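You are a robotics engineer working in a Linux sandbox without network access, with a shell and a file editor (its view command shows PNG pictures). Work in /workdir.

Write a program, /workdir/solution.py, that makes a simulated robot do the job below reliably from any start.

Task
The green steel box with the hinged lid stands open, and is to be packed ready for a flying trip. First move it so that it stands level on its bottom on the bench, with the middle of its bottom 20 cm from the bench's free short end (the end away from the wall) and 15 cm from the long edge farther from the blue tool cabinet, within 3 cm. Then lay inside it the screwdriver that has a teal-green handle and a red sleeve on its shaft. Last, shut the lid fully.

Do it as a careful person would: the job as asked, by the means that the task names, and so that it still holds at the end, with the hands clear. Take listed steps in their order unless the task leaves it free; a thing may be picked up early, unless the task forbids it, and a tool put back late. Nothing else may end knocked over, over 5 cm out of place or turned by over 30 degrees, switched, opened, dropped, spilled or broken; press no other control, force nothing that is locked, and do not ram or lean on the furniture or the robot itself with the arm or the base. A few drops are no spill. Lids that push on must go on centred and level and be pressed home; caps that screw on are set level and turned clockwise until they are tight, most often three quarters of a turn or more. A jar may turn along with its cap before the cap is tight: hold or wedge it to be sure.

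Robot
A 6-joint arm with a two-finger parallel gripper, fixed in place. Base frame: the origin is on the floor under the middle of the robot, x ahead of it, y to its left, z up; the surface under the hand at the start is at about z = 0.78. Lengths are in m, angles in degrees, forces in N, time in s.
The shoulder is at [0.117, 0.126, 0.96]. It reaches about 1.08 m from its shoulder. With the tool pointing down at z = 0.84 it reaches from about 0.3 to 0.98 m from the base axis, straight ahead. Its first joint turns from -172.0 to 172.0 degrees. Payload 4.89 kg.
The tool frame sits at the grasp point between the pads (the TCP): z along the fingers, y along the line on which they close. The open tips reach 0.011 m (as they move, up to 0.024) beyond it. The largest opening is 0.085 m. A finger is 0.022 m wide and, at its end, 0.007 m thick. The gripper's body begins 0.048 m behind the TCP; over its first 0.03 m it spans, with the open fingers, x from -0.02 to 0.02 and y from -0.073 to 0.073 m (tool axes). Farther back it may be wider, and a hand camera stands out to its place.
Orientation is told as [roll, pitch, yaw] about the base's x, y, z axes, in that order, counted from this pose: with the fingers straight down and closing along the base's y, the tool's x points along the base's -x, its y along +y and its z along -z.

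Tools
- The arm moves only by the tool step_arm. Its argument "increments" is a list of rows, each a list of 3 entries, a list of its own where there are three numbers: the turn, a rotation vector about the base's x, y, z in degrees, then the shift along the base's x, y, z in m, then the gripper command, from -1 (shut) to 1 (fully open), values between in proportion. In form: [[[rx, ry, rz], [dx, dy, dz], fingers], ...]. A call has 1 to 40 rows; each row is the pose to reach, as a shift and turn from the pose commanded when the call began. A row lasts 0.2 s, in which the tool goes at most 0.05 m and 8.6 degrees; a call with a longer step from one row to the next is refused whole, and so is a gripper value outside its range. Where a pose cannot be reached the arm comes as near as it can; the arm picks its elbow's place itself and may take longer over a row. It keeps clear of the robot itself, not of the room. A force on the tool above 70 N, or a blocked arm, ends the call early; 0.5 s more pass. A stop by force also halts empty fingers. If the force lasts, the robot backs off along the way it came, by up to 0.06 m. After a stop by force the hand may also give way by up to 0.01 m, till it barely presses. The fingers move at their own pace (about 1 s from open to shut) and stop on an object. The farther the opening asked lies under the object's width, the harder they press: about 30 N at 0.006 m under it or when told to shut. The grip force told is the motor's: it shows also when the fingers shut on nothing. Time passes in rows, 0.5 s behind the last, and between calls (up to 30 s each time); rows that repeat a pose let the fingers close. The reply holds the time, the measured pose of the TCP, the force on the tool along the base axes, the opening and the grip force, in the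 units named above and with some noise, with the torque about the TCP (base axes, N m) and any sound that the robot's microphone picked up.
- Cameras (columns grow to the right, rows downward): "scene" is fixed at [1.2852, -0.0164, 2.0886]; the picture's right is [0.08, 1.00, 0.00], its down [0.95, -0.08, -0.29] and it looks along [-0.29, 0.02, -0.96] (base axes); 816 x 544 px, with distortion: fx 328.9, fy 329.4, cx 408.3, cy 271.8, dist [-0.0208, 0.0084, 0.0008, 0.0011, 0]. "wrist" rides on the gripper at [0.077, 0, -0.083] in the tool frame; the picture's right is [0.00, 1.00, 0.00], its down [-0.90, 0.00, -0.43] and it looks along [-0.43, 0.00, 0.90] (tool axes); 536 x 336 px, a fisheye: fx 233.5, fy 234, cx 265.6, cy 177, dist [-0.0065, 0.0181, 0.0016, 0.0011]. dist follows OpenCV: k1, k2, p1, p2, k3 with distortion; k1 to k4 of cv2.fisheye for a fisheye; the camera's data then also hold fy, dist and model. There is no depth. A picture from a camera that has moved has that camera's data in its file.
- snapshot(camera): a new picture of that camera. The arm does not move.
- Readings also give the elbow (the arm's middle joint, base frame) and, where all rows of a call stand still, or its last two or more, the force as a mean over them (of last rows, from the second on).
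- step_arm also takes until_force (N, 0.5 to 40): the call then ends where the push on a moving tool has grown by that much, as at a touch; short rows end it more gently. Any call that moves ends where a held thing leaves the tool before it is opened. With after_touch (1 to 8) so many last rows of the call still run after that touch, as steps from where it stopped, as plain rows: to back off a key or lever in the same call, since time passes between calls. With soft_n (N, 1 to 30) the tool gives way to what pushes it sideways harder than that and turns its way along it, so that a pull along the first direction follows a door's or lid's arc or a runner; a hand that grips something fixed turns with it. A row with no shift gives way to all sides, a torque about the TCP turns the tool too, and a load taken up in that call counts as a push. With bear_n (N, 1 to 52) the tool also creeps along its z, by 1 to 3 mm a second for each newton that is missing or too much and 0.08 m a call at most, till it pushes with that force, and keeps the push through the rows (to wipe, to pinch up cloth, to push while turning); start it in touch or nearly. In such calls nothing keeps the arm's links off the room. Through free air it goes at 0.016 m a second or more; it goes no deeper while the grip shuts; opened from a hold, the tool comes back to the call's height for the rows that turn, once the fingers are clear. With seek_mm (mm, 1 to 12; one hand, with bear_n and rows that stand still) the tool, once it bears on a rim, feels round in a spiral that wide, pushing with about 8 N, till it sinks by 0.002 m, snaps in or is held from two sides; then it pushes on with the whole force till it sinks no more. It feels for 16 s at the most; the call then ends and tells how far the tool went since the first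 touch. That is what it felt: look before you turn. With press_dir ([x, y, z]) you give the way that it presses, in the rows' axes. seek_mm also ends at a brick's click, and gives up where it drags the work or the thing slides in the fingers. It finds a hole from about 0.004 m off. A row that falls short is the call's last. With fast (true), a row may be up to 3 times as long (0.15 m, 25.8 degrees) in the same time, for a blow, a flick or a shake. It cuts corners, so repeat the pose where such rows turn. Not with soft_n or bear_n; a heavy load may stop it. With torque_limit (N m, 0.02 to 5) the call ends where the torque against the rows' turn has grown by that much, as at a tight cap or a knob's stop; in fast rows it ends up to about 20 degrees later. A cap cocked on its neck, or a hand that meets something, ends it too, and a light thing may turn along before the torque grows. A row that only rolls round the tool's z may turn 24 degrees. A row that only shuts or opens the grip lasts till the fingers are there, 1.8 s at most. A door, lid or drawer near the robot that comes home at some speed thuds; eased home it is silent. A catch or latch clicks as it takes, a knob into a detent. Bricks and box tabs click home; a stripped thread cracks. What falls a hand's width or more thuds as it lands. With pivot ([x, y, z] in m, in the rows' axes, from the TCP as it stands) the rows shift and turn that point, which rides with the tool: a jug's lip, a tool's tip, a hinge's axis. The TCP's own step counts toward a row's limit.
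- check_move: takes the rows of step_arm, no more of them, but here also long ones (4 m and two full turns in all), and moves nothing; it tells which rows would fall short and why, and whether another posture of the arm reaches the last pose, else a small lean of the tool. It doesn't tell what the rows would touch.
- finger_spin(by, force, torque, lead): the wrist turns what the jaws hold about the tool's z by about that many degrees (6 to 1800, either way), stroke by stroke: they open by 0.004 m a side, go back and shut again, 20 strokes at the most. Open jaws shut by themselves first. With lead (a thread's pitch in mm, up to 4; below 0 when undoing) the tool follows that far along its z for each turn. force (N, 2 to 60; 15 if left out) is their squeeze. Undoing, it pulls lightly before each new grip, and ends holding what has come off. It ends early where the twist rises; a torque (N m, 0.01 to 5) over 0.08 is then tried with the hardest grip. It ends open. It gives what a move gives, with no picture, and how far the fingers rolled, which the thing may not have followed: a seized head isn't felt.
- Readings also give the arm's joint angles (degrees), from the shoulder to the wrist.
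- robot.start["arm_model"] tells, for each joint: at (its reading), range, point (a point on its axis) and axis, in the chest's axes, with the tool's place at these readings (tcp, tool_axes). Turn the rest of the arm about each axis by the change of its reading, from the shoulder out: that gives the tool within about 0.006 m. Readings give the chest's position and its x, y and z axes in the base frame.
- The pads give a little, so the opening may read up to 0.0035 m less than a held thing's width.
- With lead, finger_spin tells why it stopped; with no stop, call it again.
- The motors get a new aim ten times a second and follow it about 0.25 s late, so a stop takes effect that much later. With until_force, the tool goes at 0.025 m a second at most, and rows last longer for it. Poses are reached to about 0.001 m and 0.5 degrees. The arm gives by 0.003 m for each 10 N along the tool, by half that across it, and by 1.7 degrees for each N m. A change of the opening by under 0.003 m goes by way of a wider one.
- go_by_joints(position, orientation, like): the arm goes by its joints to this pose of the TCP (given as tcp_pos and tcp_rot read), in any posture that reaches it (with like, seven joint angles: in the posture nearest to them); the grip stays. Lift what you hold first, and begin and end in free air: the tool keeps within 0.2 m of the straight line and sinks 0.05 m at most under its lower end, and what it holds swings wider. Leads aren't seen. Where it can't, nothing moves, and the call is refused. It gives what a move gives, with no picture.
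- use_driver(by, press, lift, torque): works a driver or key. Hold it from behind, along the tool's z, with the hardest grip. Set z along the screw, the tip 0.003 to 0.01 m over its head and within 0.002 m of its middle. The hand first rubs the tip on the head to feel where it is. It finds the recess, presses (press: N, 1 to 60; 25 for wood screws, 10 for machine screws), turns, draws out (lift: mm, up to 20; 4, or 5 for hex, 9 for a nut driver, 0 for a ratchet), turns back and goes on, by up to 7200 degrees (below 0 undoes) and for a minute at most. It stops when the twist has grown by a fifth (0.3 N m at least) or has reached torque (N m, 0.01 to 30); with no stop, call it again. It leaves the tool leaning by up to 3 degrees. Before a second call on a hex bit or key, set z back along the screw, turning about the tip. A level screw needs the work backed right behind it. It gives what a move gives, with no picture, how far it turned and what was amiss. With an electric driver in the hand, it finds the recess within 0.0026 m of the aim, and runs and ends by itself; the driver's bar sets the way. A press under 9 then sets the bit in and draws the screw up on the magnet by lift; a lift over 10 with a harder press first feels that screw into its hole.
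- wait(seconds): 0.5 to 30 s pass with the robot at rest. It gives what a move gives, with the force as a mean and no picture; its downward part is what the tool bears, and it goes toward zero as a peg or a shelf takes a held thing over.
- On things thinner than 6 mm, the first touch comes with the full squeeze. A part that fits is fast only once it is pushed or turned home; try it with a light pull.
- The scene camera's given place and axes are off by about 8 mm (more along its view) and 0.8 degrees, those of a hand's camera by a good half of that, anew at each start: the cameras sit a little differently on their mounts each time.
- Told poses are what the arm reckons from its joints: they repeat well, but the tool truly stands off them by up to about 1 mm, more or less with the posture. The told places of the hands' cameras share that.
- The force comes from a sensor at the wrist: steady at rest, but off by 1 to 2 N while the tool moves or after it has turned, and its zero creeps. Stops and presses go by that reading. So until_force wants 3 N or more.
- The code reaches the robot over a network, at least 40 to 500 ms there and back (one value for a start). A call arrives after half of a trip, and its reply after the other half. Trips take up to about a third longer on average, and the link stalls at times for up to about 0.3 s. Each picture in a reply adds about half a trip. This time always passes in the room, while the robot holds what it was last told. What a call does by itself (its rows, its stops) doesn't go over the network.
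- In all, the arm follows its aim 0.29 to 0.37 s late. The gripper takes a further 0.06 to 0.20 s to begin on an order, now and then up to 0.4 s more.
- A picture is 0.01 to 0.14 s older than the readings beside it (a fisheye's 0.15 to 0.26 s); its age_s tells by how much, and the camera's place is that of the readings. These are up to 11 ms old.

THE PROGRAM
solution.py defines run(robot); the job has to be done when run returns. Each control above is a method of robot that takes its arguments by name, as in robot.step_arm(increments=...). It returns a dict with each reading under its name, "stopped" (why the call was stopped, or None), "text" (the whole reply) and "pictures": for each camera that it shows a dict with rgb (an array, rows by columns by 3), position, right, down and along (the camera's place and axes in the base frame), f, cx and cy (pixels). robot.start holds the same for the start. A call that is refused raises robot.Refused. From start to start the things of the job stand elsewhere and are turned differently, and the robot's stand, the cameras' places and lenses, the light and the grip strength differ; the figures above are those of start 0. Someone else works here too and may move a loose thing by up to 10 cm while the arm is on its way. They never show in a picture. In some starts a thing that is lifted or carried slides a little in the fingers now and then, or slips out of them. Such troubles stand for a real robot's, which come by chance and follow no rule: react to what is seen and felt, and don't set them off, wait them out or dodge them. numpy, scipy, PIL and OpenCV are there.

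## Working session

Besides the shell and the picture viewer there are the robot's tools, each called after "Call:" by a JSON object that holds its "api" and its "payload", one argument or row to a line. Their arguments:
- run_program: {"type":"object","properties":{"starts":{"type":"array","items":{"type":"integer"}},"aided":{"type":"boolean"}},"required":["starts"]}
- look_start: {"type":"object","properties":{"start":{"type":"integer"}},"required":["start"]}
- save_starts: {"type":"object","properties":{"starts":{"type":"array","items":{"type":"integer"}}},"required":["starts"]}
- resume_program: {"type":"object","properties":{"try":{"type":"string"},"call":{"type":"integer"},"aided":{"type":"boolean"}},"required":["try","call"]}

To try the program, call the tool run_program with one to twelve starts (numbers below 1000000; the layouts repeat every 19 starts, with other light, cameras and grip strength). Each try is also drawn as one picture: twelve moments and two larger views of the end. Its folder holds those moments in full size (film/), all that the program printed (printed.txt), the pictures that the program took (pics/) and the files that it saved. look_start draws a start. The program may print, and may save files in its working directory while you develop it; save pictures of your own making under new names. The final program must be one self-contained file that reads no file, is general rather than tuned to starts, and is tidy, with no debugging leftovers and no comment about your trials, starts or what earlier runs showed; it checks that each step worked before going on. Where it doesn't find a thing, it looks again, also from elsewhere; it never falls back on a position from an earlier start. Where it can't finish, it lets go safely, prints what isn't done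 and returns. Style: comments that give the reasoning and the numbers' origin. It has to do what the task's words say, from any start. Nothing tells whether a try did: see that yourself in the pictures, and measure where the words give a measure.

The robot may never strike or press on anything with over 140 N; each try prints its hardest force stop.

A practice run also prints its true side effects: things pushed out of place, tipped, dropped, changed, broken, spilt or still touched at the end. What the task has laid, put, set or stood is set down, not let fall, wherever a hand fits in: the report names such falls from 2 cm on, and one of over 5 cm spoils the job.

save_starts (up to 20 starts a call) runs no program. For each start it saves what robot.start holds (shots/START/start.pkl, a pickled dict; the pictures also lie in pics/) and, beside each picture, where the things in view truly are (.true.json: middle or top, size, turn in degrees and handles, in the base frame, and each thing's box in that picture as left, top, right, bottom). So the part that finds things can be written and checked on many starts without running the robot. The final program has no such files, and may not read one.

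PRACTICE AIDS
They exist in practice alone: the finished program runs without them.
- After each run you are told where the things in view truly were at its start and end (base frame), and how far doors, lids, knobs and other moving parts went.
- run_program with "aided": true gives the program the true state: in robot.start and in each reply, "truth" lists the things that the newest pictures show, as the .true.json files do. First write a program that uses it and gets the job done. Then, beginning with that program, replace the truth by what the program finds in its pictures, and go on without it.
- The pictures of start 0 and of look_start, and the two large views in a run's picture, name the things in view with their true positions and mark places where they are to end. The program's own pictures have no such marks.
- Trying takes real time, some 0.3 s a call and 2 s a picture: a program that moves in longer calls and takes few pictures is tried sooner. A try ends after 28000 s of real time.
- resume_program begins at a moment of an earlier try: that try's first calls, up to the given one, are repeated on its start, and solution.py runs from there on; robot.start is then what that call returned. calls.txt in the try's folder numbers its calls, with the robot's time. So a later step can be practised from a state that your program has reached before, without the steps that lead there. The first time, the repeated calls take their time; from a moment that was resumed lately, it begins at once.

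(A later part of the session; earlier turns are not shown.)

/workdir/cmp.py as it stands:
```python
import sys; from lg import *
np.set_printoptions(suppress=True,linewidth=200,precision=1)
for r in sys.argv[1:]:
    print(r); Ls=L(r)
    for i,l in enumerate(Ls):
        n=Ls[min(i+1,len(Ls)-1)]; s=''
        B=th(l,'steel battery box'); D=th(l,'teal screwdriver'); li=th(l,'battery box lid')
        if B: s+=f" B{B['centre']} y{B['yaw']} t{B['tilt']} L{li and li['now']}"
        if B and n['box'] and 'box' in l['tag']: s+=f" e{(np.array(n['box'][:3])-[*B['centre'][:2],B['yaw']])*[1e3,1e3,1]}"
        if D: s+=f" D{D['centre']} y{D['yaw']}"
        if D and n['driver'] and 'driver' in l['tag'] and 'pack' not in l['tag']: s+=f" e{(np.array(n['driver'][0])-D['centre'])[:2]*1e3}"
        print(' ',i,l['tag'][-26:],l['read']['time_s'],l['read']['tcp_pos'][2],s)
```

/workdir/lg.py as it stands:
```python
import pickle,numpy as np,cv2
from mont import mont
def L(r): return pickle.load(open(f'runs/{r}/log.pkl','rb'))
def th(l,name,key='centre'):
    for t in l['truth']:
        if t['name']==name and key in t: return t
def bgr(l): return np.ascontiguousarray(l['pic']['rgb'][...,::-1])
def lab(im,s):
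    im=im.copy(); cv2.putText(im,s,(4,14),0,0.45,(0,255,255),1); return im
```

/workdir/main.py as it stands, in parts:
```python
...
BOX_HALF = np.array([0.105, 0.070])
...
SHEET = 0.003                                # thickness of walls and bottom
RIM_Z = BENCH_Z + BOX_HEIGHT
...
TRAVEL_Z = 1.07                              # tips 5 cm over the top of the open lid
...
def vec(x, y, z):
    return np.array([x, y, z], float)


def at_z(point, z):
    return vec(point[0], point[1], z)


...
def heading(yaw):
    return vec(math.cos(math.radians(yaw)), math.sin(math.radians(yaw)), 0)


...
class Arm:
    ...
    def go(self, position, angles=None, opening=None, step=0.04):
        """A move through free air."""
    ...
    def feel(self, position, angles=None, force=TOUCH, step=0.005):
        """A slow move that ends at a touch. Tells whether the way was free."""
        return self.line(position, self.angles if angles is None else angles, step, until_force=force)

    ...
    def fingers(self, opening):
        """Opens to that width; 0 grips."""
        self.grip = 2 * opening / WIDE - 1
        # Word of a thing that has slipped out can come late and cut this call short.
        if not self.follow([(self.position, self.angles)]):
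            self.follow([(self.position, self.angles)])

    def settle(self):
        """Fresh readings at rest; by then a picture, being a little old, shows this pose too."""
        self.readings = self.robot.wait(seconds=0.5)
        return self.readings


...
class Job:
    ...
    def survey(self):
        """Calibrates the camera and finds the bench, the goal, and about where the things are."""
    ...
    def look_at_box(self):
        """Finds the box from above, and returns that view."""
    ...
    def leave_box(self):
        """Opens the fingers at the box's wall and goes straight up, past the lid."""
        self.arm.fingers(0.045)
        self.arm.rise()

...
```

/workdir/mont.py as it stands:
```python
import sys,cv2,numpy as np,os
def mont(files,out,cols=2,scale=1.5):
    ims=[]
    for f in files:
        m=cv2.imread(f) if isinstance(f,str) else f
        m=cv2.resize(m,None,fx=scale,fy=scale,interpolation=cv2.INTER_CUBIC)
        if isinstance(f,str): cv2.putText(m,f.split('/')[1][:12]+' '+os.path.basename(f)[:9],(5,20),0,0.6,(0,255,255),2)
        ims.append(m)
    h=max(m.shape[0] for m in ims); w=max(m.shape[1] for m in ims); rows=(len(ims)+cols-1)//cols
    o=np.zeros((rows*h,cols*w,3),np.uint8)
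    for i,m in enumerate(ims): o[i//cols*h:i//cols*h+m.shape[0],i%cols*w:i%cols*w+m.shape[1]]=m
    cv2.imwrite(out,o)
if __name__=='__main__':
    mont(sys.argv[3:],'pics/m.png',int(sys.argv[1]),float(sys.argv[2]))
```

```bash
cd /workdir && python3 cmp.py 013_start11 013_start10 | cut -c1-190; cut -c1-190 runs/013_start11/moves.txt | sed -n 12,100p
```

```text
013_start11
  0 survey/lookouts 5.1 1.0999  B[0.879, -0.1, 0.817] y0.0 t0 L105.0 D[0.602, 0.462, 0.791] y77.0
  1 survey/lookouts 9.2 1.1498  B[0.879, -0.1, 0.817] y0.0 t0 L105.0 D[0.602, 0.462, 0.791] y77.0
  2 survey/lookouts 14.1 1.1196  B[0.879, -0.1, 0.817] y0.0 t0 L105.0 D[0.602, 0.462, 0.791] y77.0
  3 next_step/look_at_box 20.4 1.1202  B[0.879, -0.1, 0.817] y0.0 t0 L105.0 e[-0.3 -0.3  0.4] D[0.602, 0.462, 0.791] y77.0
  4 move_box/check_box 33.1 0.9006  B[0.879, -0.1, 0.817] y0.0 t0 L105.0 e[-0.6  2.2 -0.1] D[0.602, 0.462, 0.791] y77.0
  5 move_box/check_box 37.9 0.8392  B[0.879, -0.1, 0.817] y0.0 t0 L105.0 e[-220.3   51.3  180. ] D[0.602, 0.462, 0.791] y77.0
  6 next_step/look_at_box 66.5 1.1197  B[0.659, -0.038, 0.817] y-179.0 t0 L105.0 e[ 0.3  0.1 -0.4] D[0.602, 0.462, 0.791] y77.0
  7 next_step/pack_driver 70.1 1.1204  B[0.659, -0.038, 0.817] y-179.0 t0 L105.0 D[0.602, 0.462, 0.791] y77.0
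  8 pick_driver/look_at_driver 74.5 0.9606  B[0.659, -0.038, 0.817] y-179.0 t0 L105.0 D[0.602, 0.462, 0.791] y77.0 e[0.1 0. ]
  9 pick_driver/grip_driver 83.4 0.8513  B[0.659, -0.038, 0.817] y-179.0 t0 L105.0 D[0.602, 0.462, 0.791] y77.0 e[-0.2  0.6]
  10 pick_driver/grip_driver 88.5 0.807  B[0.659, -0.038, 0.817] y-179.0 t0 L105.0 D[0.602, 0.462, 0.791] y77.0 e[ 19.5 109.1]
  11 pick_driver/look_at_driver 102.9 0.9601  B[0.659, -0.038, 0.817] y-179.0 t0 L105.0 D[0.622, 0.57, 0.791] y77.0 e[-0.9  0.1]
  12 pick_driver/grip_driver 110.8 0.8519  B[0.659, -0.038, 0.817] y-179.0 t0 L105.0 D[0.622, 0.57, 0.791] y77.0 e[-0.6 -0.1]
  13 pick_driver/grip_driver 116.1 0.8064  B[0.659, -0.038, 0.817] y-179.0 t0 L105.0 D[0.622, 0.57, 0.791] y77.0 e[-0.6 -0.1]
  14 pack_driver/check_box 130.2 0.8364  B[0.659, -0.038, 0.817] y-179.0 t0 L105.0 e[ 0.7 -1.9 -0.5] D[0.658, 0.108, 0.821] y1.0
  15 next_step/look_at_box 149.3 1.1196  B[0.659, -0.038, 0.817] y-179.0 t0 L105.0 e[ 0.7  0.1 -0.5] D[0.661, -0.04, 0.795] y0.0
  16 swing_lid/check_box 158.3 1.0195  B[0.659, -0.038, 0.817] y-179.0 t0 L105.0 e[-0.1  1.1  0.3] D[0.661, -0.04, 0.795] y0.0
  17 swing_lid/check_box 163.4 0.9865  B[0.659, -0.038, 0.817] y-179.0 t0 L105.0 e[0.6 1.1 0. ] D[0.661, -0.04, 0.795] y0.0
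  18 swing_lid/check_box 167.3 0.9689  B[0.659, -0.038, 0.817] y-179.0 t0 L105.0 e[0.6 1.1 0. ] D[0.661, -0.04, 0.795] y0.0
  19 next_step/look_at_box 192.2 1.1198  B[0.659, -0.036, 0.817] y-178.0 t0 L-0.0 e[ 0.6 -0.9 -1. ] D[0.661, -0.038, 0.795] y2.0
013_start10
  0 survey/lookouts 5.1 1.0997  B[0.969, -0.09, 0.817] y0.0 t0 L105.0 D[0.552, 0.512, 0.791] y77.0
  1 survey/lookouts 10.0 1.15  B[0.969, -0.09, 0.817] y0.0 t0 L105.0 D[0.552, 0.512, 0.791] y77.0
  2 survey/lookouts 14.5 1.1207  B[0.969, -0.09, 0.817] y0.0 t0 L105.0 D[0.552, 0.512, 0.791] y77.0
  3 next_step/look_at_box 21.4 1.1198  B[0.969, -0.09, 0.817] y0.0 t0 L105.0 e[ 1.6 -0.8  0.2] D[0.552, 0.512, 0.791] y77.0
  4 move_box/check_box 33.7 0.9005  B[0.969, -0.09, 0.817] y0.0 t0 L105.0 e[-0.9 -0.3 -0.2] D[0.552, 0.512, 0.791] y77.0
  5 move_box/check_box 38.2 0.8393  B[0.969, -0.09, 0.817] y0.0 t0 L105.0 e[-360.3   87.3  180. ] D[0.552, 0.512, 0.791] y77.0
  6 next_step/look_at_box 69.1 1.1197  B[0.606, 0.019, 0.817] y-178.0 t0 L105.0 e[ 1.4  0.4 -0.6] D[0.552, 0.512, 0.791] y77.0
  7 move_box/check_box 81.1 0.9006  B[0.606, 0.019, 0.817] y-178.0 t0 L105.0 e[ 1.2 -0.9 -0.6] D[0.552, 0.512, 0.791] y77.0
  8 move_box/check_box 85.6 0.84  B[0.606, 0.019, 0.817] y-178.0 t0 L105.0 e[  2.7 -21.7 358. ] D[0.552, 0.512, 0.791] y77.0
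  9 next_step/look_at_box 121.8 1.1194  B[0.608, -0.001, 0.817] y-179.0 t0 L105.0 e[ 0.5  0.1 -0.4] D[0.552, 0.512, 0.791] y77.0
  10 next_step/pack_driver 125.9 1.1201  B[0.608, -0.001, 0.817] y-179.0 t0 L105.0 D[0.552, 0.512, 0.791] y77.0
  11 pick_driver/look_at_driver 130.2 0.9603  B[0.608, -0.001, 0.817] y-179.0 t0 L105.0 D[0.552, 0.512, 0.791] y77.0 e[0.1 0.2]
  12 pick_driver/grip_driver 138.5 0.8513  B[0.608, -0.001, 0.817] y-179.0 t0 L105.0 D[0.552, 0.512, 0.791] y77.0 e[0.3 0.9]
  13 pick_driver/grip_driver 143.3 0.8071  B[0.608, -0.001, 0.817] y-179.0 t0 L105.0 D[0.552, 0.512, 0.791] y77.0 e[ 19.4 109.1]
  14 pick_driver/look_at_driver 156.6 0.9598  B[0.608, -0.001, 0.817] y-179.0 t0 L105.0 D[0.571, 0.621, 0.791] y77.0 e[ 0.4 -0.2]
  15 pick_driver/grip_driver 164.8 0.8519  B[0.608, -0.001, 0.817] y-179.0 t0 L105.0 D[0.571, 0.621, 0.791] y77.0 e[-0.1  0.7]
  16 pick_driver/grip_driver 169.9 0.8065  B[0.608, -0.001, 0.817] y-179.0 t0 L105.0 D[0.571, 0.621, 0.791] y77.0 e[-0.1 -0. ]
  17 pack_driver/check_box 183.3 0.8368  B[0.608, -0.001, 0.817] y-179.0 t0 L105.0 e[ 0.9 -1.1 -1. ] D[0.607, 0.145, 0.821] y1.0
  18 next_step/look_at_box 199.8 1.1191  B[0.608, -0.001, 0.817] y-179.0 t0 L105.0 e[ 1.2  0.7 -0.8] D[0.609, -0.002, 0.795] y0.0
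  19 swing_lid/check_box 208.4 1.0179  B[0.608, -0.001, 0.817] y-179.0 t0 L105.0 e[ 0.9  1.1 -0.5] D[0.609, -0.002, 0.795] y0.0
  20 swing_lid/check_box 213.0 0.9857  B[0.608, -0.001, 0.817] y-179.0 t0 L105.0 e[ 0.6  1.1 -0.6] D[0.609, -0.002, 0.795] y0.0
  21 swing_lid/check_box 216.6 0.9693  B[0.608, -0.001, 0.817] y-179.0 t0 L105.0 e[ 0.6  1.1 -0.6] D[0.609, -0.002, 0.795] y0.0
  22 next_step/look_at_box 240.0 1.1199  B[0.609, 0.001, 0.817] y-179.0 t0 L-0.0 e[-0.4 -0.9 -0.6] D[0.61, 0.0, 0.795] y1.0
['move_box', 'feel'] 36.8 [0.7754, -0.0973, 0.8394] [0.0, 0.1, 89.8] [0.2, 0.3, -0.4] 0.0472  []
['look', 'settle'] 37.9 [0.7754, -0.0975, 0.8392] [0.0, 0.0, 89.8] [0.0, -0.1, -0.2] 0.0472  []
['move_box', 'fingers'] 40.0 [0.7754, -0.0975, 0.8393] [0.0, 0.0, 89.9] [0.7, 0.0, -0.1] 0.0027  []
['move_box', 'go'] 42.0 [0.7747, -0.0976, 0.86] [0.5, 0.3, 89.8] [0.4, -0.2, -7.8] 0.0032  []
['move_box', 'settle'] 43.1 [0.775, -0.0975, 0.8604] [0.3, 0.3, 89.8] [0.1, 0.0, -7.7] 0.0032  []
['move_box', 'go'] 44.7 [0.7744, -0.049, 0.8591] [0.3, 0.1, 89.9] [0.3, 0.0, -7.8] 0.0032  []
['move_box', 'go'] 48.5 [0.5555, -0.049, 0.861] [0.3, 0.1, 89.8] [0.3, 0.3, -7.1] 0.0032  []
['next_step', 'move_box'] 56.9 [0.7624, -0.0488, 0.8617] [0.0, 0.0, -89.5] [-3.3, 5.2, 14.7] 0.0032  []
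['set_box_down', 'settle'] 58.0 [0.7624, -0.0488, 0.8617] [0.0, 0.0, -89.5] [-3.4, 4.9, 15.4] 0.0032  []
['leave_box', 'fingers'] 59.6 [0.7627, -0.0488, 0.8599] [0.0, 0.0, -90.0] [-4.0, 3.6, 11.5] 0.0448  []
['rise', 'go'] 62.0 [0.7621, -0.0489, 1.0699] [0.0, 0.0, -90.0] [-4.2, 3.7, 11.3] 0.0448  []
['look_at_box', 'go'] 65.4 [0.689, -0.0492, 1.1199] [0.0, -0.2, -0.1] [-1.9, 1.8, 6.0] 0.0848  []
['look', 'settle'] 66.5 [0.689, -0.0492, 1.1197] [0.0, -0.1, -0.1] [-1.9, 1.9, 5.7] 0.0848  []
['pack_driver', 'go'] 69.0 [0.6604, 0.2129, 1.1201] [-0.3, -0.1, 0.3] [-1.5, 1.8, 5.5] 0.0848  []
['look', 'settle'] 70.1 [0.6603, 0.2125, 1.1204] [-0.1, -0.1, 0.3] [-2.0, 1.7, 5.8] 0.0848  []
['look_at_driver', 'go'] 73.4 [0.6089, 0.4916, 0.9603] [-0.2, 0.3, 76.6] [-0.1, 0.1, 0.3] 0.0848  []
['look', 'settle'] 74.5 [0.6089, 0.4914, 0.9606] [-0.2, 0.2, 76.6] [-0.2, 0.2, 0.1] 0.0848  []
['grip_driver', 'go'] 77.1 [0.6151, 0.5193, 0.9599] [0.1, 0.0, 76.6] [-0.1, 0.2, 0.5] 0.0188  []
['grip_driver', 'feel'] 82.3 [0.6159, 0.5178, 0.8514] [0.1, 0.0, 76.6] [-0.2, 0.4, 0.3] 0.0188  []
['look', 'settle'] 83.4 [0.6158, 0.5177, 0.8513] [0.1, 0.0, 76.6] [-0.2, 0.3, 0.0] 0.0188  []
['grip_driver', 'feel'] 87.4 [0.6148, 0.5194, 0.807] [0.1, 0.0, 77.1] [0.1, -0.2, 0.4] 0.0188  []
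['look', 'settle'] 88.5 [0.6148, 0.5194, 0.807] [0.1, 0.0, 77.1] [0.2, 0.0, 0.3] 0.0188  []
['grip_driver', 'fingers'] 90.3 [0.6149, 0.5193, 0.807] [0.1, 0.0, 77.1] [0.5, -0.1, 0.2] 0.0036  []
['grip_driver', 'settle'] 91.4 [0.6149, 0.5194, 0.807] [0.1, 0.0, 77.1] [0.3, -0.2, 0.4] 0.0036  []
['pick_driver', 'feel'] 96.9 [0.6345, 0.6273, 0.807] [0.1, 0.0, 77.1] [0.0, -0.4, -0.3] 0.0036  []
['leave_driver', 'fingers'] 98.3 [0.6345, 0.6273, 0.8071] [0.1, 0.0, 77.1] [-0.3, -0.2, -0.5] 0.014  []
['draw_back', 'go'] 99.9 [0.6351, 0.6277, 0.9248] [0.1, 0.0, 77.1] [0.1, 0.3, -0.5] 0.014  []
['look_at_driver', 'go'] 101.8 [0.6279, 0.5998, 0.9601] [0.0, -0.2, 77.5] [0.0, 0.6, -0.4] 0.0853  []
['look', 'settle'] 102.9 [0.6279, 0.5998, 0.9601] [0.0, -0.2, 77.5] [0.3, 0.3, -0.3] 0.0853  []
['grip_driver', 'go'] 104.5 [0.6132, 0.5355, 0.9596] [-0.2, 0.0, 76.9] [-0.1, 0.0, -0.1] 0.0369  []
['grip_driver', 'feel'] 109.7 [0.613, 0.5349, 0.8519] [-0.1, 0.2, 76.9] [-0.1, -0.2, 0.1] 0.0369  []
['look', 'settle'] 110.8 [0.6131, 0.5349, 0.8519] [-0.2, 0.2, 76.9] [0.0, 0.1, 0.0] 0.0369  []
['grip_driver', 'feel'] 115.0 [0.6126, 0.5349, 0.8062] [0.2, -0.2, 76.9] [-0.1, -0.4, -0.2] 0.0369  []
['look', 'settle'] 116.1 [0.6126, 0.5349, 0.8064] [0.2, -0.2, 76.9] [-0.3, -0.2, -0.1] 0.0369  []
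['grip_driver', 'fingers'] 117.7 [0.6127, 0.5349, 0.8065] [0.2, -0.2, 76.9] [0.1, -0.2, -0.1] 0.0252  []
['grip_driver', 'settle'] 118.8 [0.6126, 0.5349, 0.8065] [0.2, -0.2, 76.9] [0.1, 0.0, 0.1] 0.0252  []
['pack_driver', 'go'] 121.1 [0.6132, 0.5351, 0.8362] [0.2, -0.2, 76.9] [-0.3, 0.0, -1.0] 0.0252  []
['check_held', 'settle'] 122.2 [0.6132, 0.5351, 0.836] [0.2, -0.2, 76.9] [-0.6, -0.1, -1.4] 0.0252  []
['pack_driver', 'go'] 126.0 [0.577, 0.2401, 0.8369] [0.3, 0.3, 77.0] [0.1, 0.1, -1.1] 0.0252  []
['pack_driver', 'go'] 129.1 [0.6216, 0.1073, 0.8364] [0.1, -0.1, 0.7] [-2.1, 1.4, 4.2] 0.0252  []
['look', 'settle'] 130.2 [0.6216, 0.1073, 0.8364] [0.0, -0.1, 0.7] [-1.6, 1.4, 4.3] 0.0252  []
['check_held', 'settle'] 131.6 [0.6216, 0.1074, 0.8364] [0.0, -0.1, 0.7] [-2.1, 1.4, 4.3] 0.0252  []
['pack_driver', 'go'] 133.0 [0.6226, 0.1043, 0.8918] [0.0, -0.1, 0.7] [-1.8, 1.6, 3.7] 0.0252  []
['pack_driver', 'go'] 135.0 [0.6237, -0.0399, 0.8911] [0.1, -0.1, 0.5] [-2.1, 1.9, 4.4] 0.0252  []
['lay_down', 'feel'] 138.6 [0.6237, -0.0402, 0.8249] [0.1, -0.1, 0.3] [0.0, -0.1, -0.4] 0.0252  []
['lay_down', 'feel'] 141.3 [0.624, -0.0401, 0.8101] [0.1, -0.1, 0.3] [0.4, 0.2, -0.2] 0.0252 stopped in row 10: the force on the tool changed b []
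['leave_driver', 'fingers'] 142.7 [0.624, -0.0401, 0.8101] [0.1, -0.1, 0.3] [0.0, 0.3, -0.2] 0.0348  []
['draw_back', 'go'] 144.3 [0.6232, -0.04, 0.9256] [0.1, -0.2, 0.3] [0.1, 0.0, -0.1] 0.0348  []
['rise', 'go'] 146.1 [0.6232, -0.0399, 1.0697] [0.1, -0.2, 0.3] [0.3, 0.3, -0.3] 0.0348  []
['look_at_box', 'go'] 148.2 [0.6891, -0.0385, 1.1196] [-0.2, 0.3, 0.2] [-0.6, 0.0, -0.1] 0.0853  []
['look', 'settle'] 149.3 [0.6891, -0.0385, 1.1196] [-0.2, 0.3, 0.2] [-0.2, 0.0, -0.3] 0.0853  []
['swing_lid', 'go'] 152.2 [0.6621, -0.2694, 1.12] [60.2, -0.1, 0.2] [-2.2, 1.0, 0.1] 0.0244  []
['swing_lid', 'feel'] 157.2 [0.6622, -0.269, 1.0194] [60.3, 0.0, 0.4] [-0.1, -0.1, 0.3] 0.0244  []
['look', 'settle'] 158.3 [0.6621, -0.2689, 1.0195] [60.3, 0.0, 0.4] [-0.1, 0.2, 0.2] 0.0244  []
['swing_lid', 'feel'] 162.3 [0.6628, -0.2127, 0.9865] [59.7, 0.2, 1.4] [0.4, -0.9, -0.1] 0.0244  []
['look', 'settle'] 163.4 [0.6627, -0.2128, 0.9865] [59.7, 0.2, 1.4] [0.4, -0.9, -0.2] 0.0244  []
['swing_lid', 'feel'] 166.2 [0.6621, -0.1815, 0.9688] [60.4, -0.1, 1.0] [0.3, 0.1, 0.0] 0.0244  []
['look', 'settle'] 167.3 [0.662, -0.1815, 0.9689] [60.4, -0.1, 1.0] [0.3, 0.4, 0.0] 0.0244  []
['swing_lid', 'fingers'] 169.2 [0.662, -0.1815, 0.969] [60.4, 0.3, 0.8] [0.3, 0.4, 0.6] 0.008  []
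['swing_lid', 'settle'] 170.2 [0.662, -0.1815, 0.969] [60.4, 0.3, 0.8] [0.2, 0.4, 0.5] 0.008  []
['next_step', 'swing_lid'] 178.2 [0.6589, 0.0157, 0.9087] [-40.0, 0.0, 1.5] [3.3, -0.7, -1.4] 0.008  []
['swing_lid', 'settle'] 179.3 [0.6589, 0.0157, 0.9087] [-40.1, 0.1, 1.4] [3.4, -0.5, -1.4] 0.008  []
['swing_lid', 'feel'] 183.9 [0.6587, 0.0204, 0.8962] [-46.1, 0.4, 1.0] [-0.2, 0.0, 0.6] 0.008 stopped in row 20: the force on the tool changed b []
['leave_lid', 'fingers'] 185.3 [0.6588, 0.0199, 0.896] [-46.5, 0.2, 1.0] [0.4, 0.0, -0.3] 0.022  []
['leave_lid', 'go'] 186.9 [0.658, 0.0708, 0.9444] [-46.5, 0.2, 1.0] [0.2, -0.1, -0.7] 0.022  []
['rise', 'go'] 188.9 [0.6582, 0.0703, 1.1003] [-46.4, 0.2, 1.0] [0.0, 0.3, -0.5] 0.022  []
['look_at_box', 'go'] 191.1 [0.6902, -0.0372, 1.12] [0.0, -0.2, -0.1] [-1.9, 0.7, -0.1] 0.0848  []
['look', 'settle'] 192.2 [0.6901, -0.0374, 1.1198] [0.0, -0.1, -0.1] [-1.8, 0.6, -0.1] 0.0848  []
```

```bash
cd /workdir && grep -n -E "move_box|set_box|leave_box" runs/013_start10/moves.txt | cut -c1-170; echo; for s in 2 8 9 12; do grep -E "next_step', 'move_box|set_box|leave_box" runs/013_start$s/moves.txt | cut -c1-170; echo; done; python3 -c "
from lg import *
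l=L('013_start10')
print(l[5]['read']['text'])
"
```

```text
9:['move_box', 'go'] 25.0 [0.867, -0.0909, 1.07] [-0.1, -0.1, 90.2] [-0.7, -1.0, -1.9] 0.0473  []
10:['move_box', 'feel'] 32.6 [0.8669, -0.0907, 0.9003] [0.0, -0.1, 90.1] [-0.3, 0.4, -0.1] 0.0473  []
12:['move_box', 'feel'] 37.2 [0.8646, -0.0908, 0.8391] [0.4, 0.1, 90.0] [0.2, -0.4, 0.4] 0.0473  []
14:['move_box', 'fingers'] 40.1 [0.8648, -0.0907, 0.8393] [0.4, 0.1, 90.0] [1.5, -0.3, 0.2] 0.0029  []
15:['move_box', 'go'] 41.7 [0.8642, -0.0906, 0.8605] [0.8, 0.5, 90.1] [0.3, -0.1, -7.3] 0.0032  []
16:['move_box', 'settle'] 42.8 [0.8639, -0.0901, 0.8595] [0.2, 0.1, 90.1] [0.6, -0.8, -6.9] 0.0032  []
17:['move_box', 'go'] 44.6 [0.8659, -0.004, 0.863] [0.0, 0.5, 89.6] [1.5, -3.4, -0.5] 0.0032  []
18:['move_box', 'go'] 50.3 [0.508, -0.0019, 0.8633] [-0.5, 0.3, 89.8] [6.4, -0.2, 13.3] 0.0029  []
19:['next_step', 'move_box'] 58.5 [0.7104, -0.0001, 0.8617] [1.0, 0.0, -88.9] [2.4, 6.7, 19.3] 0.0032  []
20:['set_box_down', 'settle'] 59.6 [0.7104, -0.0003, 0.8617] [1.0, 0.0, -88.9] [3.5, 7.1, 19.1] 0.0032  []
21:['leave_box', 'fingers'] 61.9 [0.7105, -0.0003, 0.8617] [0.7, 0.0, -88.6] [0.7, 2.5, 4.4] 0.0449  []
26:['move_box', 'go'] 72.6 [0.5036, 0.0168, 1.0697] [-0.1, -0.2, -88.6] [1.9, 1.6, 4.9] 0.0468  []
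27:['move_box', 'feel'] 80.0 [0.5043, 0.0167, 0.9005] [0.2, 0.0, -88.5] [-0.1, 0.1, 0.1] 0.0468  []
29:['move_box', 'feel'] 84.5 [0.5043, 0.0156, 0.8399] [0.2, 0.0, -88.5] [-0.1, 0.0, 0.1] 0.0468  []
31:['move_box', 'fingers'] 87.5 [0.504, 0.0156, 0.84] [-0.1, -0.1, -88.5] [-1.1, 0.5, -0.2] 0.0029  []
32:['move_box', 'go'] 89.5 [0.5034, 0.0154, 0.859] [-0.4, -0.2, -88.5] [-0.1, -0.2, -7.4] 0.0032  []
33:['move_box', 'settle'] 90.5 [0.5035, 0.0159, 0.8592] [-0.2, 0.1, -88.5] [-0.1, 0.1, -7.7] 0.0032  []
34:['move_box', 'go'] 91.6 [0.5038, -0.0059, 0.8598] [-0.2, -0.2, -88.9] [0.4, 0.3, -7.1] 0.0032  []
35:['move_box', 'go'] 92.4 [0.5051, -0.0048, 0.8606] [-0.2, -0.2, -88.9] [-0.2, -0.2, -7.2] 0.0032  []
36:['next_step', 'move_box'] 93.4 [0.505, -0.003, 0.86] [-0.1, 0.2, -89.6] [0.2, -0.1, -7.6] 0.0032  []
37:['set_box_down', 'settle'] 94.5 [0.5051, -0.003, 0.86] [-0.1, 0.2, -89.6] [0.1, -0.3, -7.5] 0.0032  []
38:['set_box_down', 'feel'] 96.5 [0.5056, -0.003, 0.848] [-0.1, 0.2, -89.6] [-0.2, -0.4, -6.7] 0.0032  []
39:['set_box_down', 'settle'] 97.6 [0.5055, -0.003, 0.848] [-0.1, 0.2, -89.6] [-0.1, 0.0, -6.9] 0.0032  []
40:['set_box_down', 'feel'] 98.7 [0.5052, -0.0029, 0.8463] [-0.1, 0.2, -89.6] [-0.1, 0.0, -7.0] 0.0032  []
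41:['set_box_down', 'settle'] 99.7 [0.5052, -0.0029, 0.8463] [-0.1, 0.2, -89.6] [0.4, 0.5, -6.8] 0.0032  []
42:['set_box_down', 'feel'] 100.8 [0.5054, -0.0034, 0.8442] [0.0, 0.2, -89.6] [0.0, 0.0, -7.5] 0.0032  []
43:['set_box_down', 'settle'] 101.8 [0.5054, -0.0034, 0.8442] [0.0, 0.2, -89.6] [0.0, 0.2, -7.9] 0.0032  []
44:['set_box_down', 'feel'] 102.9 [0.5061, -0.0031, 0.8423] [0.4, 0.0, -89.6] [0.4, -0.6, -5.5] 0.0032  []
45:['set_box_down', 'settle'] 104.0 [0.506, -0.0031, 0.8423] [0.3, 0.1, -89.6] [0.2, -0.5, -5.7] 0.0032  []
46:['set_box_down', 'feel'] 105.0 [0.5054, -0.0025, 0.8407] [0.6, 0.0, -89.6] [0.6, -0.1, -5.7] 0.0032  []
47:['set_box_down', 'settle'] 106.1 [0.5054, -0.0025, 0.8408] [0.6, 0.0, -89.6] [0.2, 0.5, -6.0] 0.0032  []
48:['set_box_down', 'feel'] 107.1 [0.5052, -0.0027, 0.84] [0.7, -0.1, -89.6] [-0.8, 0.4, -2.9] 0.0029  []
49:['set_box_down', 'settle'] 108.2 [0.5051, -0.0027, 0.84] [0.7, -0.2, -89.6] [-1.5, 0.0, -2.0] 0.0029  []
50:['set_box_down', 'feel'] 109.5 [0.5048, -0.0027, 0.8402] [0.7, -0.1, -89.6] [0.3, 0.0, -5.2] 0.0029 stopped in row 2: the force on the tool changed by []
51:['set_box_down', 'settle'] 110.5 [0.5049, -0.0027, 0.8404] [0.7, 0.0, -89.6] [-0.8, 0.3, -5.0] 0.0029  []
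52:['set_box_down', 'feel'] 111.6 [0.5048, -0.0028, 0.84] [0.7, -0.2, -89.6] [0.5, 0.4, -1.8] 0.0029  []
53:['set_box_down', 'settle'] 112.7 [0.5053, -0.0026, 0.84] [0.7, -0.3, -89.6] [-2.5, -1.0, 1.6] 0.0029  []
54:['leave_box', 'fingers'] 115.2 [0.5044, -0.0024, 0.84] [0.9, -0.3, -89.6] [0.5, -0.8, 0.0] 0.0449  []

['next_step', 'move_box'] 51.8 [0.7109, -0.0438, 0.8622] [0.5, 0.1, -89.1] [3.9, 1.1, 13.0] 0.0031  []
['set_box_down', 'settle'] 52.9 [0.7109, -0.0438, 0.8622] [0.6, 0.1, -89.1] [4.1, 0.6, 13.0] 0.0031  []
['leave_box', 'fingers'] 54.7 [0.7109, -0.0438, 0.8622] [0.5, 0.1, -89.0] [3.6, -1.9, 4.9] 0.0449  []

['next_step', 'move_box'] 55.6 [0.6609, -0.0481, 0.8606] [-0.1, 0.0, -89.7] [5.4, -14.6, -3.6] 0.0032  []
['set_box_down', 'settle'] 56.6 [0.6605, -0.0479, 0.8606] [-0.3, 0.0, -89.7] [5.4, -14.5, -3.5] 0.0032  []
['set_box_down', 'feel'] 58.7 [0.661, -0.048, 0.8483] [-0.3, 0.0, -89.7] [0.1, -0.1, -6.3] 0.0032  []
['set_box_down', 'settle'] 59.8 [0.661, -0.0481, 0.8483] [-0.3, 0.0, -89.7] [0.1, -0.1, -6.4] 0.0032  []
['set_box_down', 'feel'] 60.9 [0.6608, -0.048, 0.8466] [-0.3, 0.0, -89.7] [0.1, 0.3, -7.6] 0.0032  []
['set_box_down', 'settle'] 62.0 [0.6608, -0.048, 0.8466] [-0.3, 0.0, -89.7] [0.2, 0.5, -7.8] 0.0032  []
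['set_box_down', 'feel'] 63.1 [0.6601, -0.0477, 0.8445] [-0.3, 0.0, -89.7] [-0.1, -0.6, -7.3] 0.0032  []
['set_box_down', 'settle'] 64.1 [0.6601, -0.0477, 0.8446] [-0.3, 0.0, -89.7] [0.0, -0.6, -7.2] 0.0032  []
['set_box_down', 'feel'] 65.2 [0.6608, -0.0478, 0.8421] [-0.4, 0.0, -89.7] [-0.3, 0.3, -6.8] 0.0032  []
['set_box_down', 'settle'] 66.3 [0.6608, -0.0478, 0.8422] [-0.4, 0.0, -89.7] [-0.4, 0.3, -6.8] 0.0032  []
['set_box_down', 'feel'] 67.4 [0.6604, -0.0479, 0.8412] [-0.5, 0.0, -89.6] [0.2, -0.8, -5.2] 0.0029  []
['set_box_down', 'settle'] 68.5 [0.6604, -0.0479, 0.8413] [-0.5, 0.0, -89.6] [-0.2, -1.1, -5.5] 0.0029  []
['set_box_down', 'feel'] 69.6 [0.6607, -0.0481, 0.8403] [-0.6, -0.2, -89.7] [-1.0, 1.0, -2.4] 0.0029  []
['set_box_down', 'settle'] 70.6 [0.6607, -0.0481, 0.8403] [-0.6, -0.2, -89.7] [-0.8, 0.3, -2.1] 0.0029  []
['set_box_down', 'feel'] 71.7 [0.6607, -0.0481, 0.8403] [-0.6, -0.2, -89.7] [-1.6, 0.4, 3.9] 0.0029  []
['set_box_down', 'settle'] 72.8 [0.6607, -0.0482, 0.8403] [-0.6, -0.2, -89.7] [-1.5, 0.9, 3.6] 0.0029  []
['leave_box', 'fingers'] 75.2 [0.661, -0.0481, 0.8403] [-0.8, -0.2, -89.7] [0.5, 0.0, -0.8] 0.0447  []

['next_step', 'move_box'] 95.3 [0.709, -0.1001, 0.8604] [-0.2, -0.1, -89.8] [-4.3, -0.1, -10.4] 0.0032  []
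['set_box_down', 'settle'] 96.7 [0.7089, -0.1004, 0.8605] [-0.2, 0.0, -89.9] [-4.0, -0.7, -10.6] 0.0032  []
['set_box_down', 'feel'] 99.0 [0.7093, -0.1004, 0.8484] [-0.2, 0.0, -89.9] [0.5, 0.8, -6.6] 0.0032  []
['set_box_down', 'settle'] 100.3 [0.7094, -0.1004, 0.8486] [-0.2, 0.0, -89.9] [0.2, 0.2, -7.1] 0.0032  []
['set_box_down', 'feel'] 101.6 [0.7086, -0.1008, 0.8467] [-0.2, 0.0, -89.9] [0.5, -0.4, -6.6] 0.0032  []
['set_box_down', 'settle'] 103.0 [0.7086, -0.1007, 0.8467] [-0.2, 0.0, -89.9] [0.4, -0.4, -7.2] 0.0032  []
['set_box_down', 'feel'] 104.5 [0.709, -0.1004, 0.8447] [-0.2, 0.0, -89.9] [-0.5, -0.3, -6.6] 0.0032  []
['set_box_down', 'settle'] 105.9 [0.7089, -0.1005, 0.8448] [-0.2, 0.0, -89.9] [-0.4, -0.4, -6.9] 0.0032  []
['set_box_down', 'feel'] 107.3 [0.7093, -0.1004, 0.8426] [-0.2, 0.0, -89.9] [0.0, -0.1, -6.6] 0.0032  []
['set_box_down', 'settle'] 108.7 [0.7092, -0.1005, 0.8426] [-0.2, 0.0, -89.9] [-0.1, -0.1, -6.8] 0.0032  []
['set_box_down', 'feel'] 110.1 [0.709, -0.1008, 0.8408] [-0.5, -0.1, -89.9] [0.6, 0.1, -6.6] 0.0032  []
['set_box_down', 'settle'] 111.5 [0.709, -0.1007, 0.8407] [-0.5, -0.1, -89.9] [0.6, -0.1, -6.6] 0.0028  []
['set_box_down', 'feel'] 112.9 [0.7092, -0.1005, 0.8397] [-0.7, -0.3, -90.0] [-0.1, 0.7, -4.1] 0.0028  []
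['set_box_down', 'settle'] 114.3 [0.7092, -0.1005, 0.8397] [-0.6, -0.3, -90.0] [0.5, 1.2, -3.8] 0.0028  []
['set_box_down', 'feel'] 115.7 [0.7088, -0.1003, 0.8397] [-0.6, -0.4, -89.9] [-1.4, -1.3, 0.7] 0.0028  []
['set_box_down', 'settle'] 117.1 [0.709, -0.1003, 0.8397] [-0.6, -0.6, -89.9] [0.6, -1.0, 1.3] 0.0028  []
['leave_box', 'fingers'] 119.7 [0.7091, -0.1, 0.8397] [-0.7, -0.7, -89.9] [0.5, 0.4, -0.2] 0.0448  []

['next_step', 'move_box'] 60.1 [0.7605, -0.0486, 0.86] [-0.1, 0.0, -89.7] [2.9, 4.1, -3.7] 0.0031  []
['set_box_down', 'settle'] 61.4 [0.7605, -0.0486, 0.86] [-0.2, 0.0, -89.7] [2.3, 3.6, -3.8] 0.0031  []
['set_box_down', 'feel'] 63.7 [0.7607, -0.0485, 0.8482] [-0.2, 0.0, -89.7] [0.2, 0.0, -6.5] 0.0031  []
['set_box_down', 'settle'] 65.0 [0.7606, -0.0484, 0.8483] [-0.2, 0.0, -89.7] [0.0, -0.4, -6.5] 0.0031  []
['set_box_down', 'feel'] 66.3 [0.7605, -0.0489, 0.8463] [-0.1, 0.0, -89.7] [-0.1, 0.0, -7.4] 0.0031  []
['set_box_down', 'settle'] 67.7 [0.7605, -0.0489, 0.8463] [-0.2, 0.0, -89.7] [-0.1, -0.2, -7.2] 0.0031  []
['set_box_down', 'feel'] 69.0 [0.7606, -0.0492, 0.8441] [-0.2, 0.0, -89.7] [0.0, 0.4, -7.4] 0.0031  []
['set_box_down', 'settle'] 70.2 [0.7606, -0.0492, 0.8442] [-0.2, 0.0, -89.7] [-0.1, 0.3, -7.4] 0.0031  []
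['set_box_down', 'feel'] 71.5 [0.7611, -0.0491, 0.8428] [-0.2, 0.0, -89.7] [-0.2, 0.2, -7.1] 0.0031  []
['set_box_down', 'settle'] 72.8 [0.7611, -0.0492, 0.8429] [-0.2, 0.0, -89.7] [0.5, 0.1, -6.8] 0.0031  []
['set_box_down', 'feel'] 74.1 [0.7612, -0.0489, 0.8409] [-0.6, 0.1, -89.9] [-0.4, -0.6, -4.9] 0.0027  []
['set_box_down', 'settle'] 75.4 [0.7612, -0.0489, 0.8409] [-0.5, 0.2, -89.9] [-0.1, -0.4, -4.6] 0.0027  []
['set_box_down', 'feel'] 76.8 [0.7607, -0.0489, 0.8401] [-0.6, -0.2, -90.0] [-0.4, -0.4, -1.8] 0.0027  []
['set_box_down', 'settle'] 78.0 [0.7608, -0.0488, 0.8401] [-0.6, -0.2, -90.0] [-0.4, 0.6, -2.4] 0.0027  []
['set_box_down', 'feel'] 79.3 [0.7605, -0.0493, 0.8401] [-0.6, -0.2, -90.0] [-1.6, 0.6, 3.8] 0.0027  []
['set_box_down', 'settle'] 80.6 [0.7606, -0.0493, 0.8401] [-0.6, -0.2, -90.0] [-1.3, 1.4, 3.9] 0.0027  []
['leave_box', 'fingers'] 83.2 [0.7608, -0.0492, 0.8402] [-0.7, -0.2, -90.0] [0.1, 0.1, 0.1] 0.0449  []

time_s: 38.2
tcp_pos: [0.8647, -0.0907, 0.8393]
tcp_rot: [0.4, 0.1, 90.1]
force: [0.2, 0.0, 0.3]
mean force: [0.38, -0.09, 0.29]
torque: [-0.01, 0.04, -0.02]
opening: 0.0473
gripper_force: 0.1
joint angles: [-15.9, 51.9, 0.0, 59.1, 110.6, 90.2, -105.9]
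elbow: [0.384, -0.0849, 1.2219]
chest position: [-0.0, -0.0001, 0.9599]
chest axes: [[1.0, 0.0, 0.0], [0.0, 1.0, 0.0], [0.0, 0.0, 1.0]]
```

```bash
cd /workdir && ls runs/013_start10/film && sed -n 14,26p runs/013_start10/calls.txt | cut -c1-150; cat > solution.py <<'EOF'
import numpy as np
exec(open('main.py').read()) if False else None
EOF
cat main.py > solution.py; cat >> solution.py <<'EOF'

def run(robot):
    job = Job(robot); arm = job.arm
    job.survey(); job.look_at_box()
    box = job.box
    for dy in (0.0, 0.022):
        wall = lambda z: at_z(box, z) - (BOX_HALF[0]-SHEET/2)*heading(box.yaw) + dy*heading(box.yaw+90)
        arm.go(wall(TRAVEL_Z), (0,0,box.yaw+90), 0.047)
        print('free', arm.feel(wall(RIM_Z-0.015)))
        r = arm.settle(); print(dy, 'empty', r['force'], r['torque'])
        arm.fingers(0)
        arm.go(at_z(arm.position, RIM_Z+0.005), step=0.005)
        r = arm.settle(); print('held', r['force'], r['torque'], r['gripper_force'])
        robot.snapshot(camera='wrist')
        for d in (0.05, -0.05):
            arm.go(arm.position+vec(0,d,0), step=0.015)
            r = arm.settle(); print('moved', r['force'], r['torque'])
            t = robot.snapshot(camera='wrist')['truth']
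            print([(x['centre'], x['yaw'], x['tilt']) for x in t if x['name']=='steel battery box' and 'centre' in x])
        arm.go(at_z(arm.position, RIM_Z-0.015), step=0.004)
        r = arm.settle(); print('down', r['force'], r['torque'])
        job.leave_box(); job.look_at_box(); box = job.box
EOF
```

```text
00_0s.png
01_20s.png
02_38s.png
03_59s.png
04_80s.png
05_92s.png
06_109s.png
07_125s.png
08_151s.png
09_182s.png
10_207s.png
11_240s.png
14 32.6 s step_arm
15 33.7 s wait
16 33.8 s snapshot
17 37.2 s step_arm
18 38.2 s wait
19 38.3 s snapshot
20 40.1 s step_arm
21 41.7 s step_arm
22 42.8 s wait
23 44.6 s step_arm
24 50.3 s step_arm
25 58.5 s step_arm
26 59.6 s wait
```

Call:
{"api": "run_program", "payload": {
  "starts": [10,11],
  "aided": true
}}

```text
start 10: the program ran to its end; ended at 95 s after 54 calls; force stops 0; side effects: none; picture: runs/014_start10/film.png
truly, at the start (base frame, m): steel battery box middle [0.969, -0.09, 0.817], turned 0.0 degrees; bare bench edge top [1.03, -0.025, 0.78], turned 180.0 degrees; teal screwdriver middle [0.552, 0.512, 0.791], turned 77.0 degrees; steel battery box top [0.969, -0.09, 0.783], turned 0.0 degrees; battery box lid middle [0.969, 0.003, 0.927], turned to 105.0 degrees (shut 0.0, open 105.0)
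truly, at the end (base frame, m): steel battery box middle [0.972, -0.091, 0.817], turned 0.0 degrees; bare bench edge top [1.03, -0.025, 0.78], turned 180.0 degrees; teal screwdriver middle [0.552, 0.512, 0.791], turned 77.0 degrees; steel battery box top [0.972, -0.091, 0.783], turned 0.0 degrees; battery box lid middle [0.972, 0.003, 0.927], turned to 105.0 degrees (shut 0.0, open 105.0); orange left-turning propeller middle [0.85, 0.175, 0.783], turned -81.0 degrees
truly, parts that move: battery box lid turns from 0 (shut) to 105 (open) degrees: 105 at the start, 105 to 105 on the way, 105 at the end; transmitter model wheel turns from 0 (shut) to 360 (open) degrees: -0 at the start, -0 to -0 on the way, -0 at the end; roll stick turns from 0 (shut) to 22 (open) degrees: -0 at the start, -0 to -0 on the way, -0 at the end; pitch stick turns from 0 (shut) to 24 (open) degrees: -0.1 at the start, -0.1 to -0.1 on the way, -0.1 at the end; transmitter select key slides from 0 (shut) to 1 (open) mm: -0 at the start, -0 to -0 on the way, -0 at the end; beeper switch turns from -16 (shut) to 16 (open) degrees: -16 at the start, -16 to -16 on the way, -16 at the end
free True
0.0 empty [0.3, -0.1, -0.2] [0.02, 0.04, 0.0]
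held [0.5, 0.2, -7.2] [-0.18, 0.83, -0.02] 21.5
moved [0.5, -0.4, -7.3] [-0.1, 0.82, -0.02]
[([0.969, -0.041, 0.834], 0.0, 2)]
moved [0.8, 0.6, -7.3] [-0.25, 0.85, -0.04]
[([0.97, -0.091, 0.834], 0.0, 2)]
down [-0.1, 1.3, -4.1] [-0.33, 0.28, 0.12]
free True
0.022 empty [0.3, -0.2, 0.3] [0.02, 0.05, 0.01]
held [-0.1, 0.5, -7.3] [-0.07, 0.74, -0.02] 20.9
moved [0.2, -0.1, -7.7] [0.02, 0.77, -0.02]
[([0.971, -0.04, 0.835], 0.0, 1)]
moved [0.1, 0.5, -7.2] [-0.07, 0.78, -0.03]
[([0.971, -0.091, 0.836], 0.0, 1)]
down [1.0, -0.2, -5.6] [-0.13, 0.39, 0.04]

start 11: the program ran to its end; ended at 99 s after 57 calls; force stops 0; side effects: none; picture: runs/014_start11/film.png
truly, at the start (base frame, m): steel battery box middle [0.879, -0.1, 0.817], turned 0.0 degrees; bare bench edge top [1.08, -0.075, 0.78], turned 180.0 degrees; teal screwdriver middle [0.602, 0.462, 0.791], turned 77.0 degrees; steel battery box top [0.879, -0.1, 0.783], turned 0.0 degrees; battery box lid middle [0.879, -0.007, 0.927], turned to 105.0 degrees (shut 0.0, open 105.0)
truly, at the end (base frame, m): steel battery box middle [0.968, -0.109, 0.817], turned 11.0 degrees; bare bench edge top [1.08, -0.075, 0.78], turned 180.0 degrees; teal screwdriver middle [0.602, 0.462, 0.791], turned 77.0 degrees; steel battery box top [0.968, -0.109, 0.783], turned 11.0 degrees; battery box lid middle [0.95, -0.017, 0.927], turned to 105.0 degrees (shut 0.0, open 105.0); orange left-turning propeller middle [0.9, 0.126, 0.783], turned -81.0 degrees
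truly, parts that move: battery box lid turns from 0 (shut) to 105 (open) degrees: 105 at the start, 105 to 105 on the way, 105 at the end; roll stick turns from 0 (shut) to 22 (open) degrees: -0 at the start, -0 to -0 on the way, -0 at the end; transmitter model wheel turns from 0 (shut) to 360 (open) degrees: -0 at the start, -0 to -0 on the way, -0 at the end; pitch stick turns from 0 (shut) to 24 (open) degrees: -0.1 at the start, -0.1 to -0.1 on the way, -0.1 at the end
free True
0.0 empty [0.5, 0.2, 0.0] [-0.03, 0.07, -0.02]
held [-0.3, 0.1, -7.2] [-0.18, 0.69, -0.01] 34.6
moved [0.2, 0.0, -7.2] [-0.17, 0.75, -0.02]
[([0.878, -0.049, 0.834], 0.0, 1)]
moved [0.3, 0.0, -7.1] [-0.19, 0.78, 0.01]
[([0.878, -0.099, 0.835], 0.0, 1)]
down [0.2, -1.0, -4.8] [-0.07, 0.28, -0.14]
free True
0.022 empty [0.1, 0.0, 0.1] [-0.01, 0.02, 0.0]
held [0.1, -0.1, -0.6] [-0.01, 0.01, -0.02] 26.8
moved [0.4, 0.0, -0.5] [-0.02, 0.04, -0.01]
[([0.968, -0.109, 0.817], 11.0, 0)]
moved [0.3, 0.1, -0.5] [-0.03, 0.06, -0.02]
[([0.968, -0.109, 0.817], 11.0, 0)]
down [0.3, 0.3, 0.2] [-0.05, 0.04, 0.0]
```

```bash
cd /workdir && python3 -c "
import cv2,numpy as np
from mont import mont
a=cv2.imread('runs/013_start10/film/03_59s.png'); print(a.shape)
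import glob
fs=[f for s in (10,11,2) for f in sorted(glob.glob(f'runs/013_start{s}/film/0[2-4]*'))]
print(fs)
mont(fs,'pics/m.png',3,0.62)
"
```

```text
(400, 640, 3)
['runs/013_start10/film/02_38s.png', 'runs/013_start10/film/03_59s.png', 'runs/013_start10/film/04_80s.png', 'runs/013_start11/film/02_38s.png', 'runs/013_start11/film/03_48s.png', 'runs/013_start11/film/04_62s.png', 'runs/013_start2/film/02_30s.png', 'runs/013_start2/film/03_40s.png', 'runs/013_start2/film/04_60s.png']
```

View /workdir/pics/m.png

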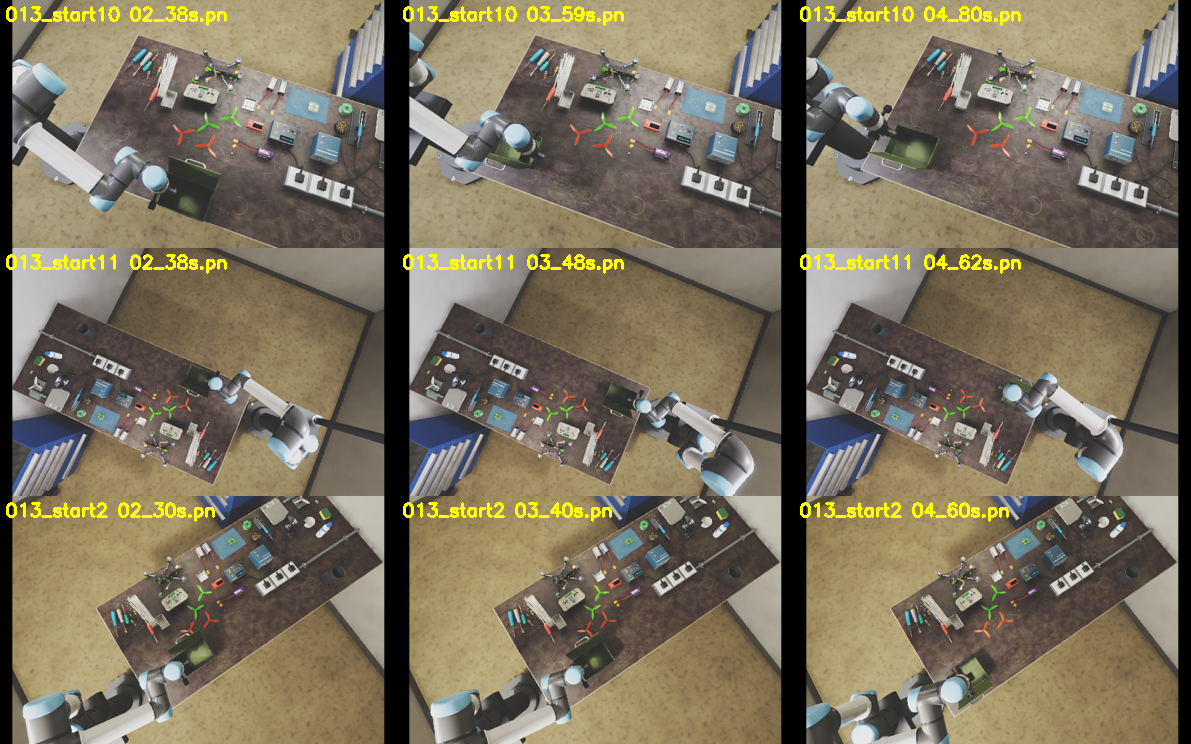

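```bash
cd /workdir && cat > solution.py <<'EOF'
def run(robot):
    r = robot.snapshot(camera='wrist')
    print(r['force'], r['torque'], r['tcp_pos'], r['gripper_force'])
    print([(x['centre'], x['yaw'], x['tilt']) for x in r['truth'] if x['name']=='steel battery box' and 'centre' in x])
EOF
```

```text
(no output)
```

Call:
{"api": "resume_program", "payload": {
  "try": "013_start10",
  "call": 24,
  "aided": true
}}

```text
start 10: the program crashed; ended at 50 s after 1 calls; force stops 0; side effects: battery tin is still touched; picture: runs/015_start10/film.png
truly, at the start (base frame, m): steel battery box middle [0.969, -0.09, 0.817], turned 0.0 degrees; bare bench edge top [1.03, -0.025, 0.78], turned 180.0 degrees; teal screwdriver middle [0.552, 0.512, 0.791], turned 77.0 degrees; steel battery box top [0.969, -0.09, 0.783], turned 0.0 degrees; battery box lid middle [0.969, 0.003, 0.927], turned to 105.0 degrees (shut 0.0, open 105.0)
truly, at the end (base frame, m): steel battery box middle [0.611, -0.023, 0.817], turned 0.0 degrees; bare bench edge top [1.03, -0.025, 0.78], turned 180.0 degrees; teal screwdriver middle [0.552, 0.512, 0.791], turned 77.0 degrees; steel battery box top [0.611, -0.023, 0.783], turned 0.0 degrees; battery box lid middle [0.612, 0.071, 0.927], turned to 105.0 degrees (shut 0.0, open 105.0); red screwdriver middle [0.637, 0.3, 0.792], turned -95.0 degrees; steel tweezers middle [0.571, 0.372, 0.782], turned -174.0 degrees; orange left-turning propeller middle [0.85, 0.175, 0.783], turned -81.0 degrees; white parts tray middle [0.726, 0.326, 0.797], turned -178.0 degrees
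truly, parts that move: battery box lid turns from 0 (shut) to 105 (open) degrees: 105 at the start, 105 to 105 on the way, 105 at the end; transmitter model wheel turns from 0 (shut) to 360 (open) degrees: -0 at the start, -0 to -0 on the way, -0 at the end; roll stick turns from 0 (shut) to 22 (open) degrees: -0 at the start, -0 to -0 on the way, -0 at the end; pitch stick turns from 0 (shut) to 24 (open) degrees: -0.1 at the start, -0.1 to -0.1 on the way, -0.1 at the end; transmitter select key slides from 0 (shut) to 1 (open) mm: -0 at the start, -0 to -0 on the way, -0 at the end
Traceback (most recent call last):
  File "solution.py", line 3, in run
    print(r['force'], r['torque'], r['tcp_pos'], r['gripper_force'])
          ~^^^^^^^^^
KeyError: 'force'
```

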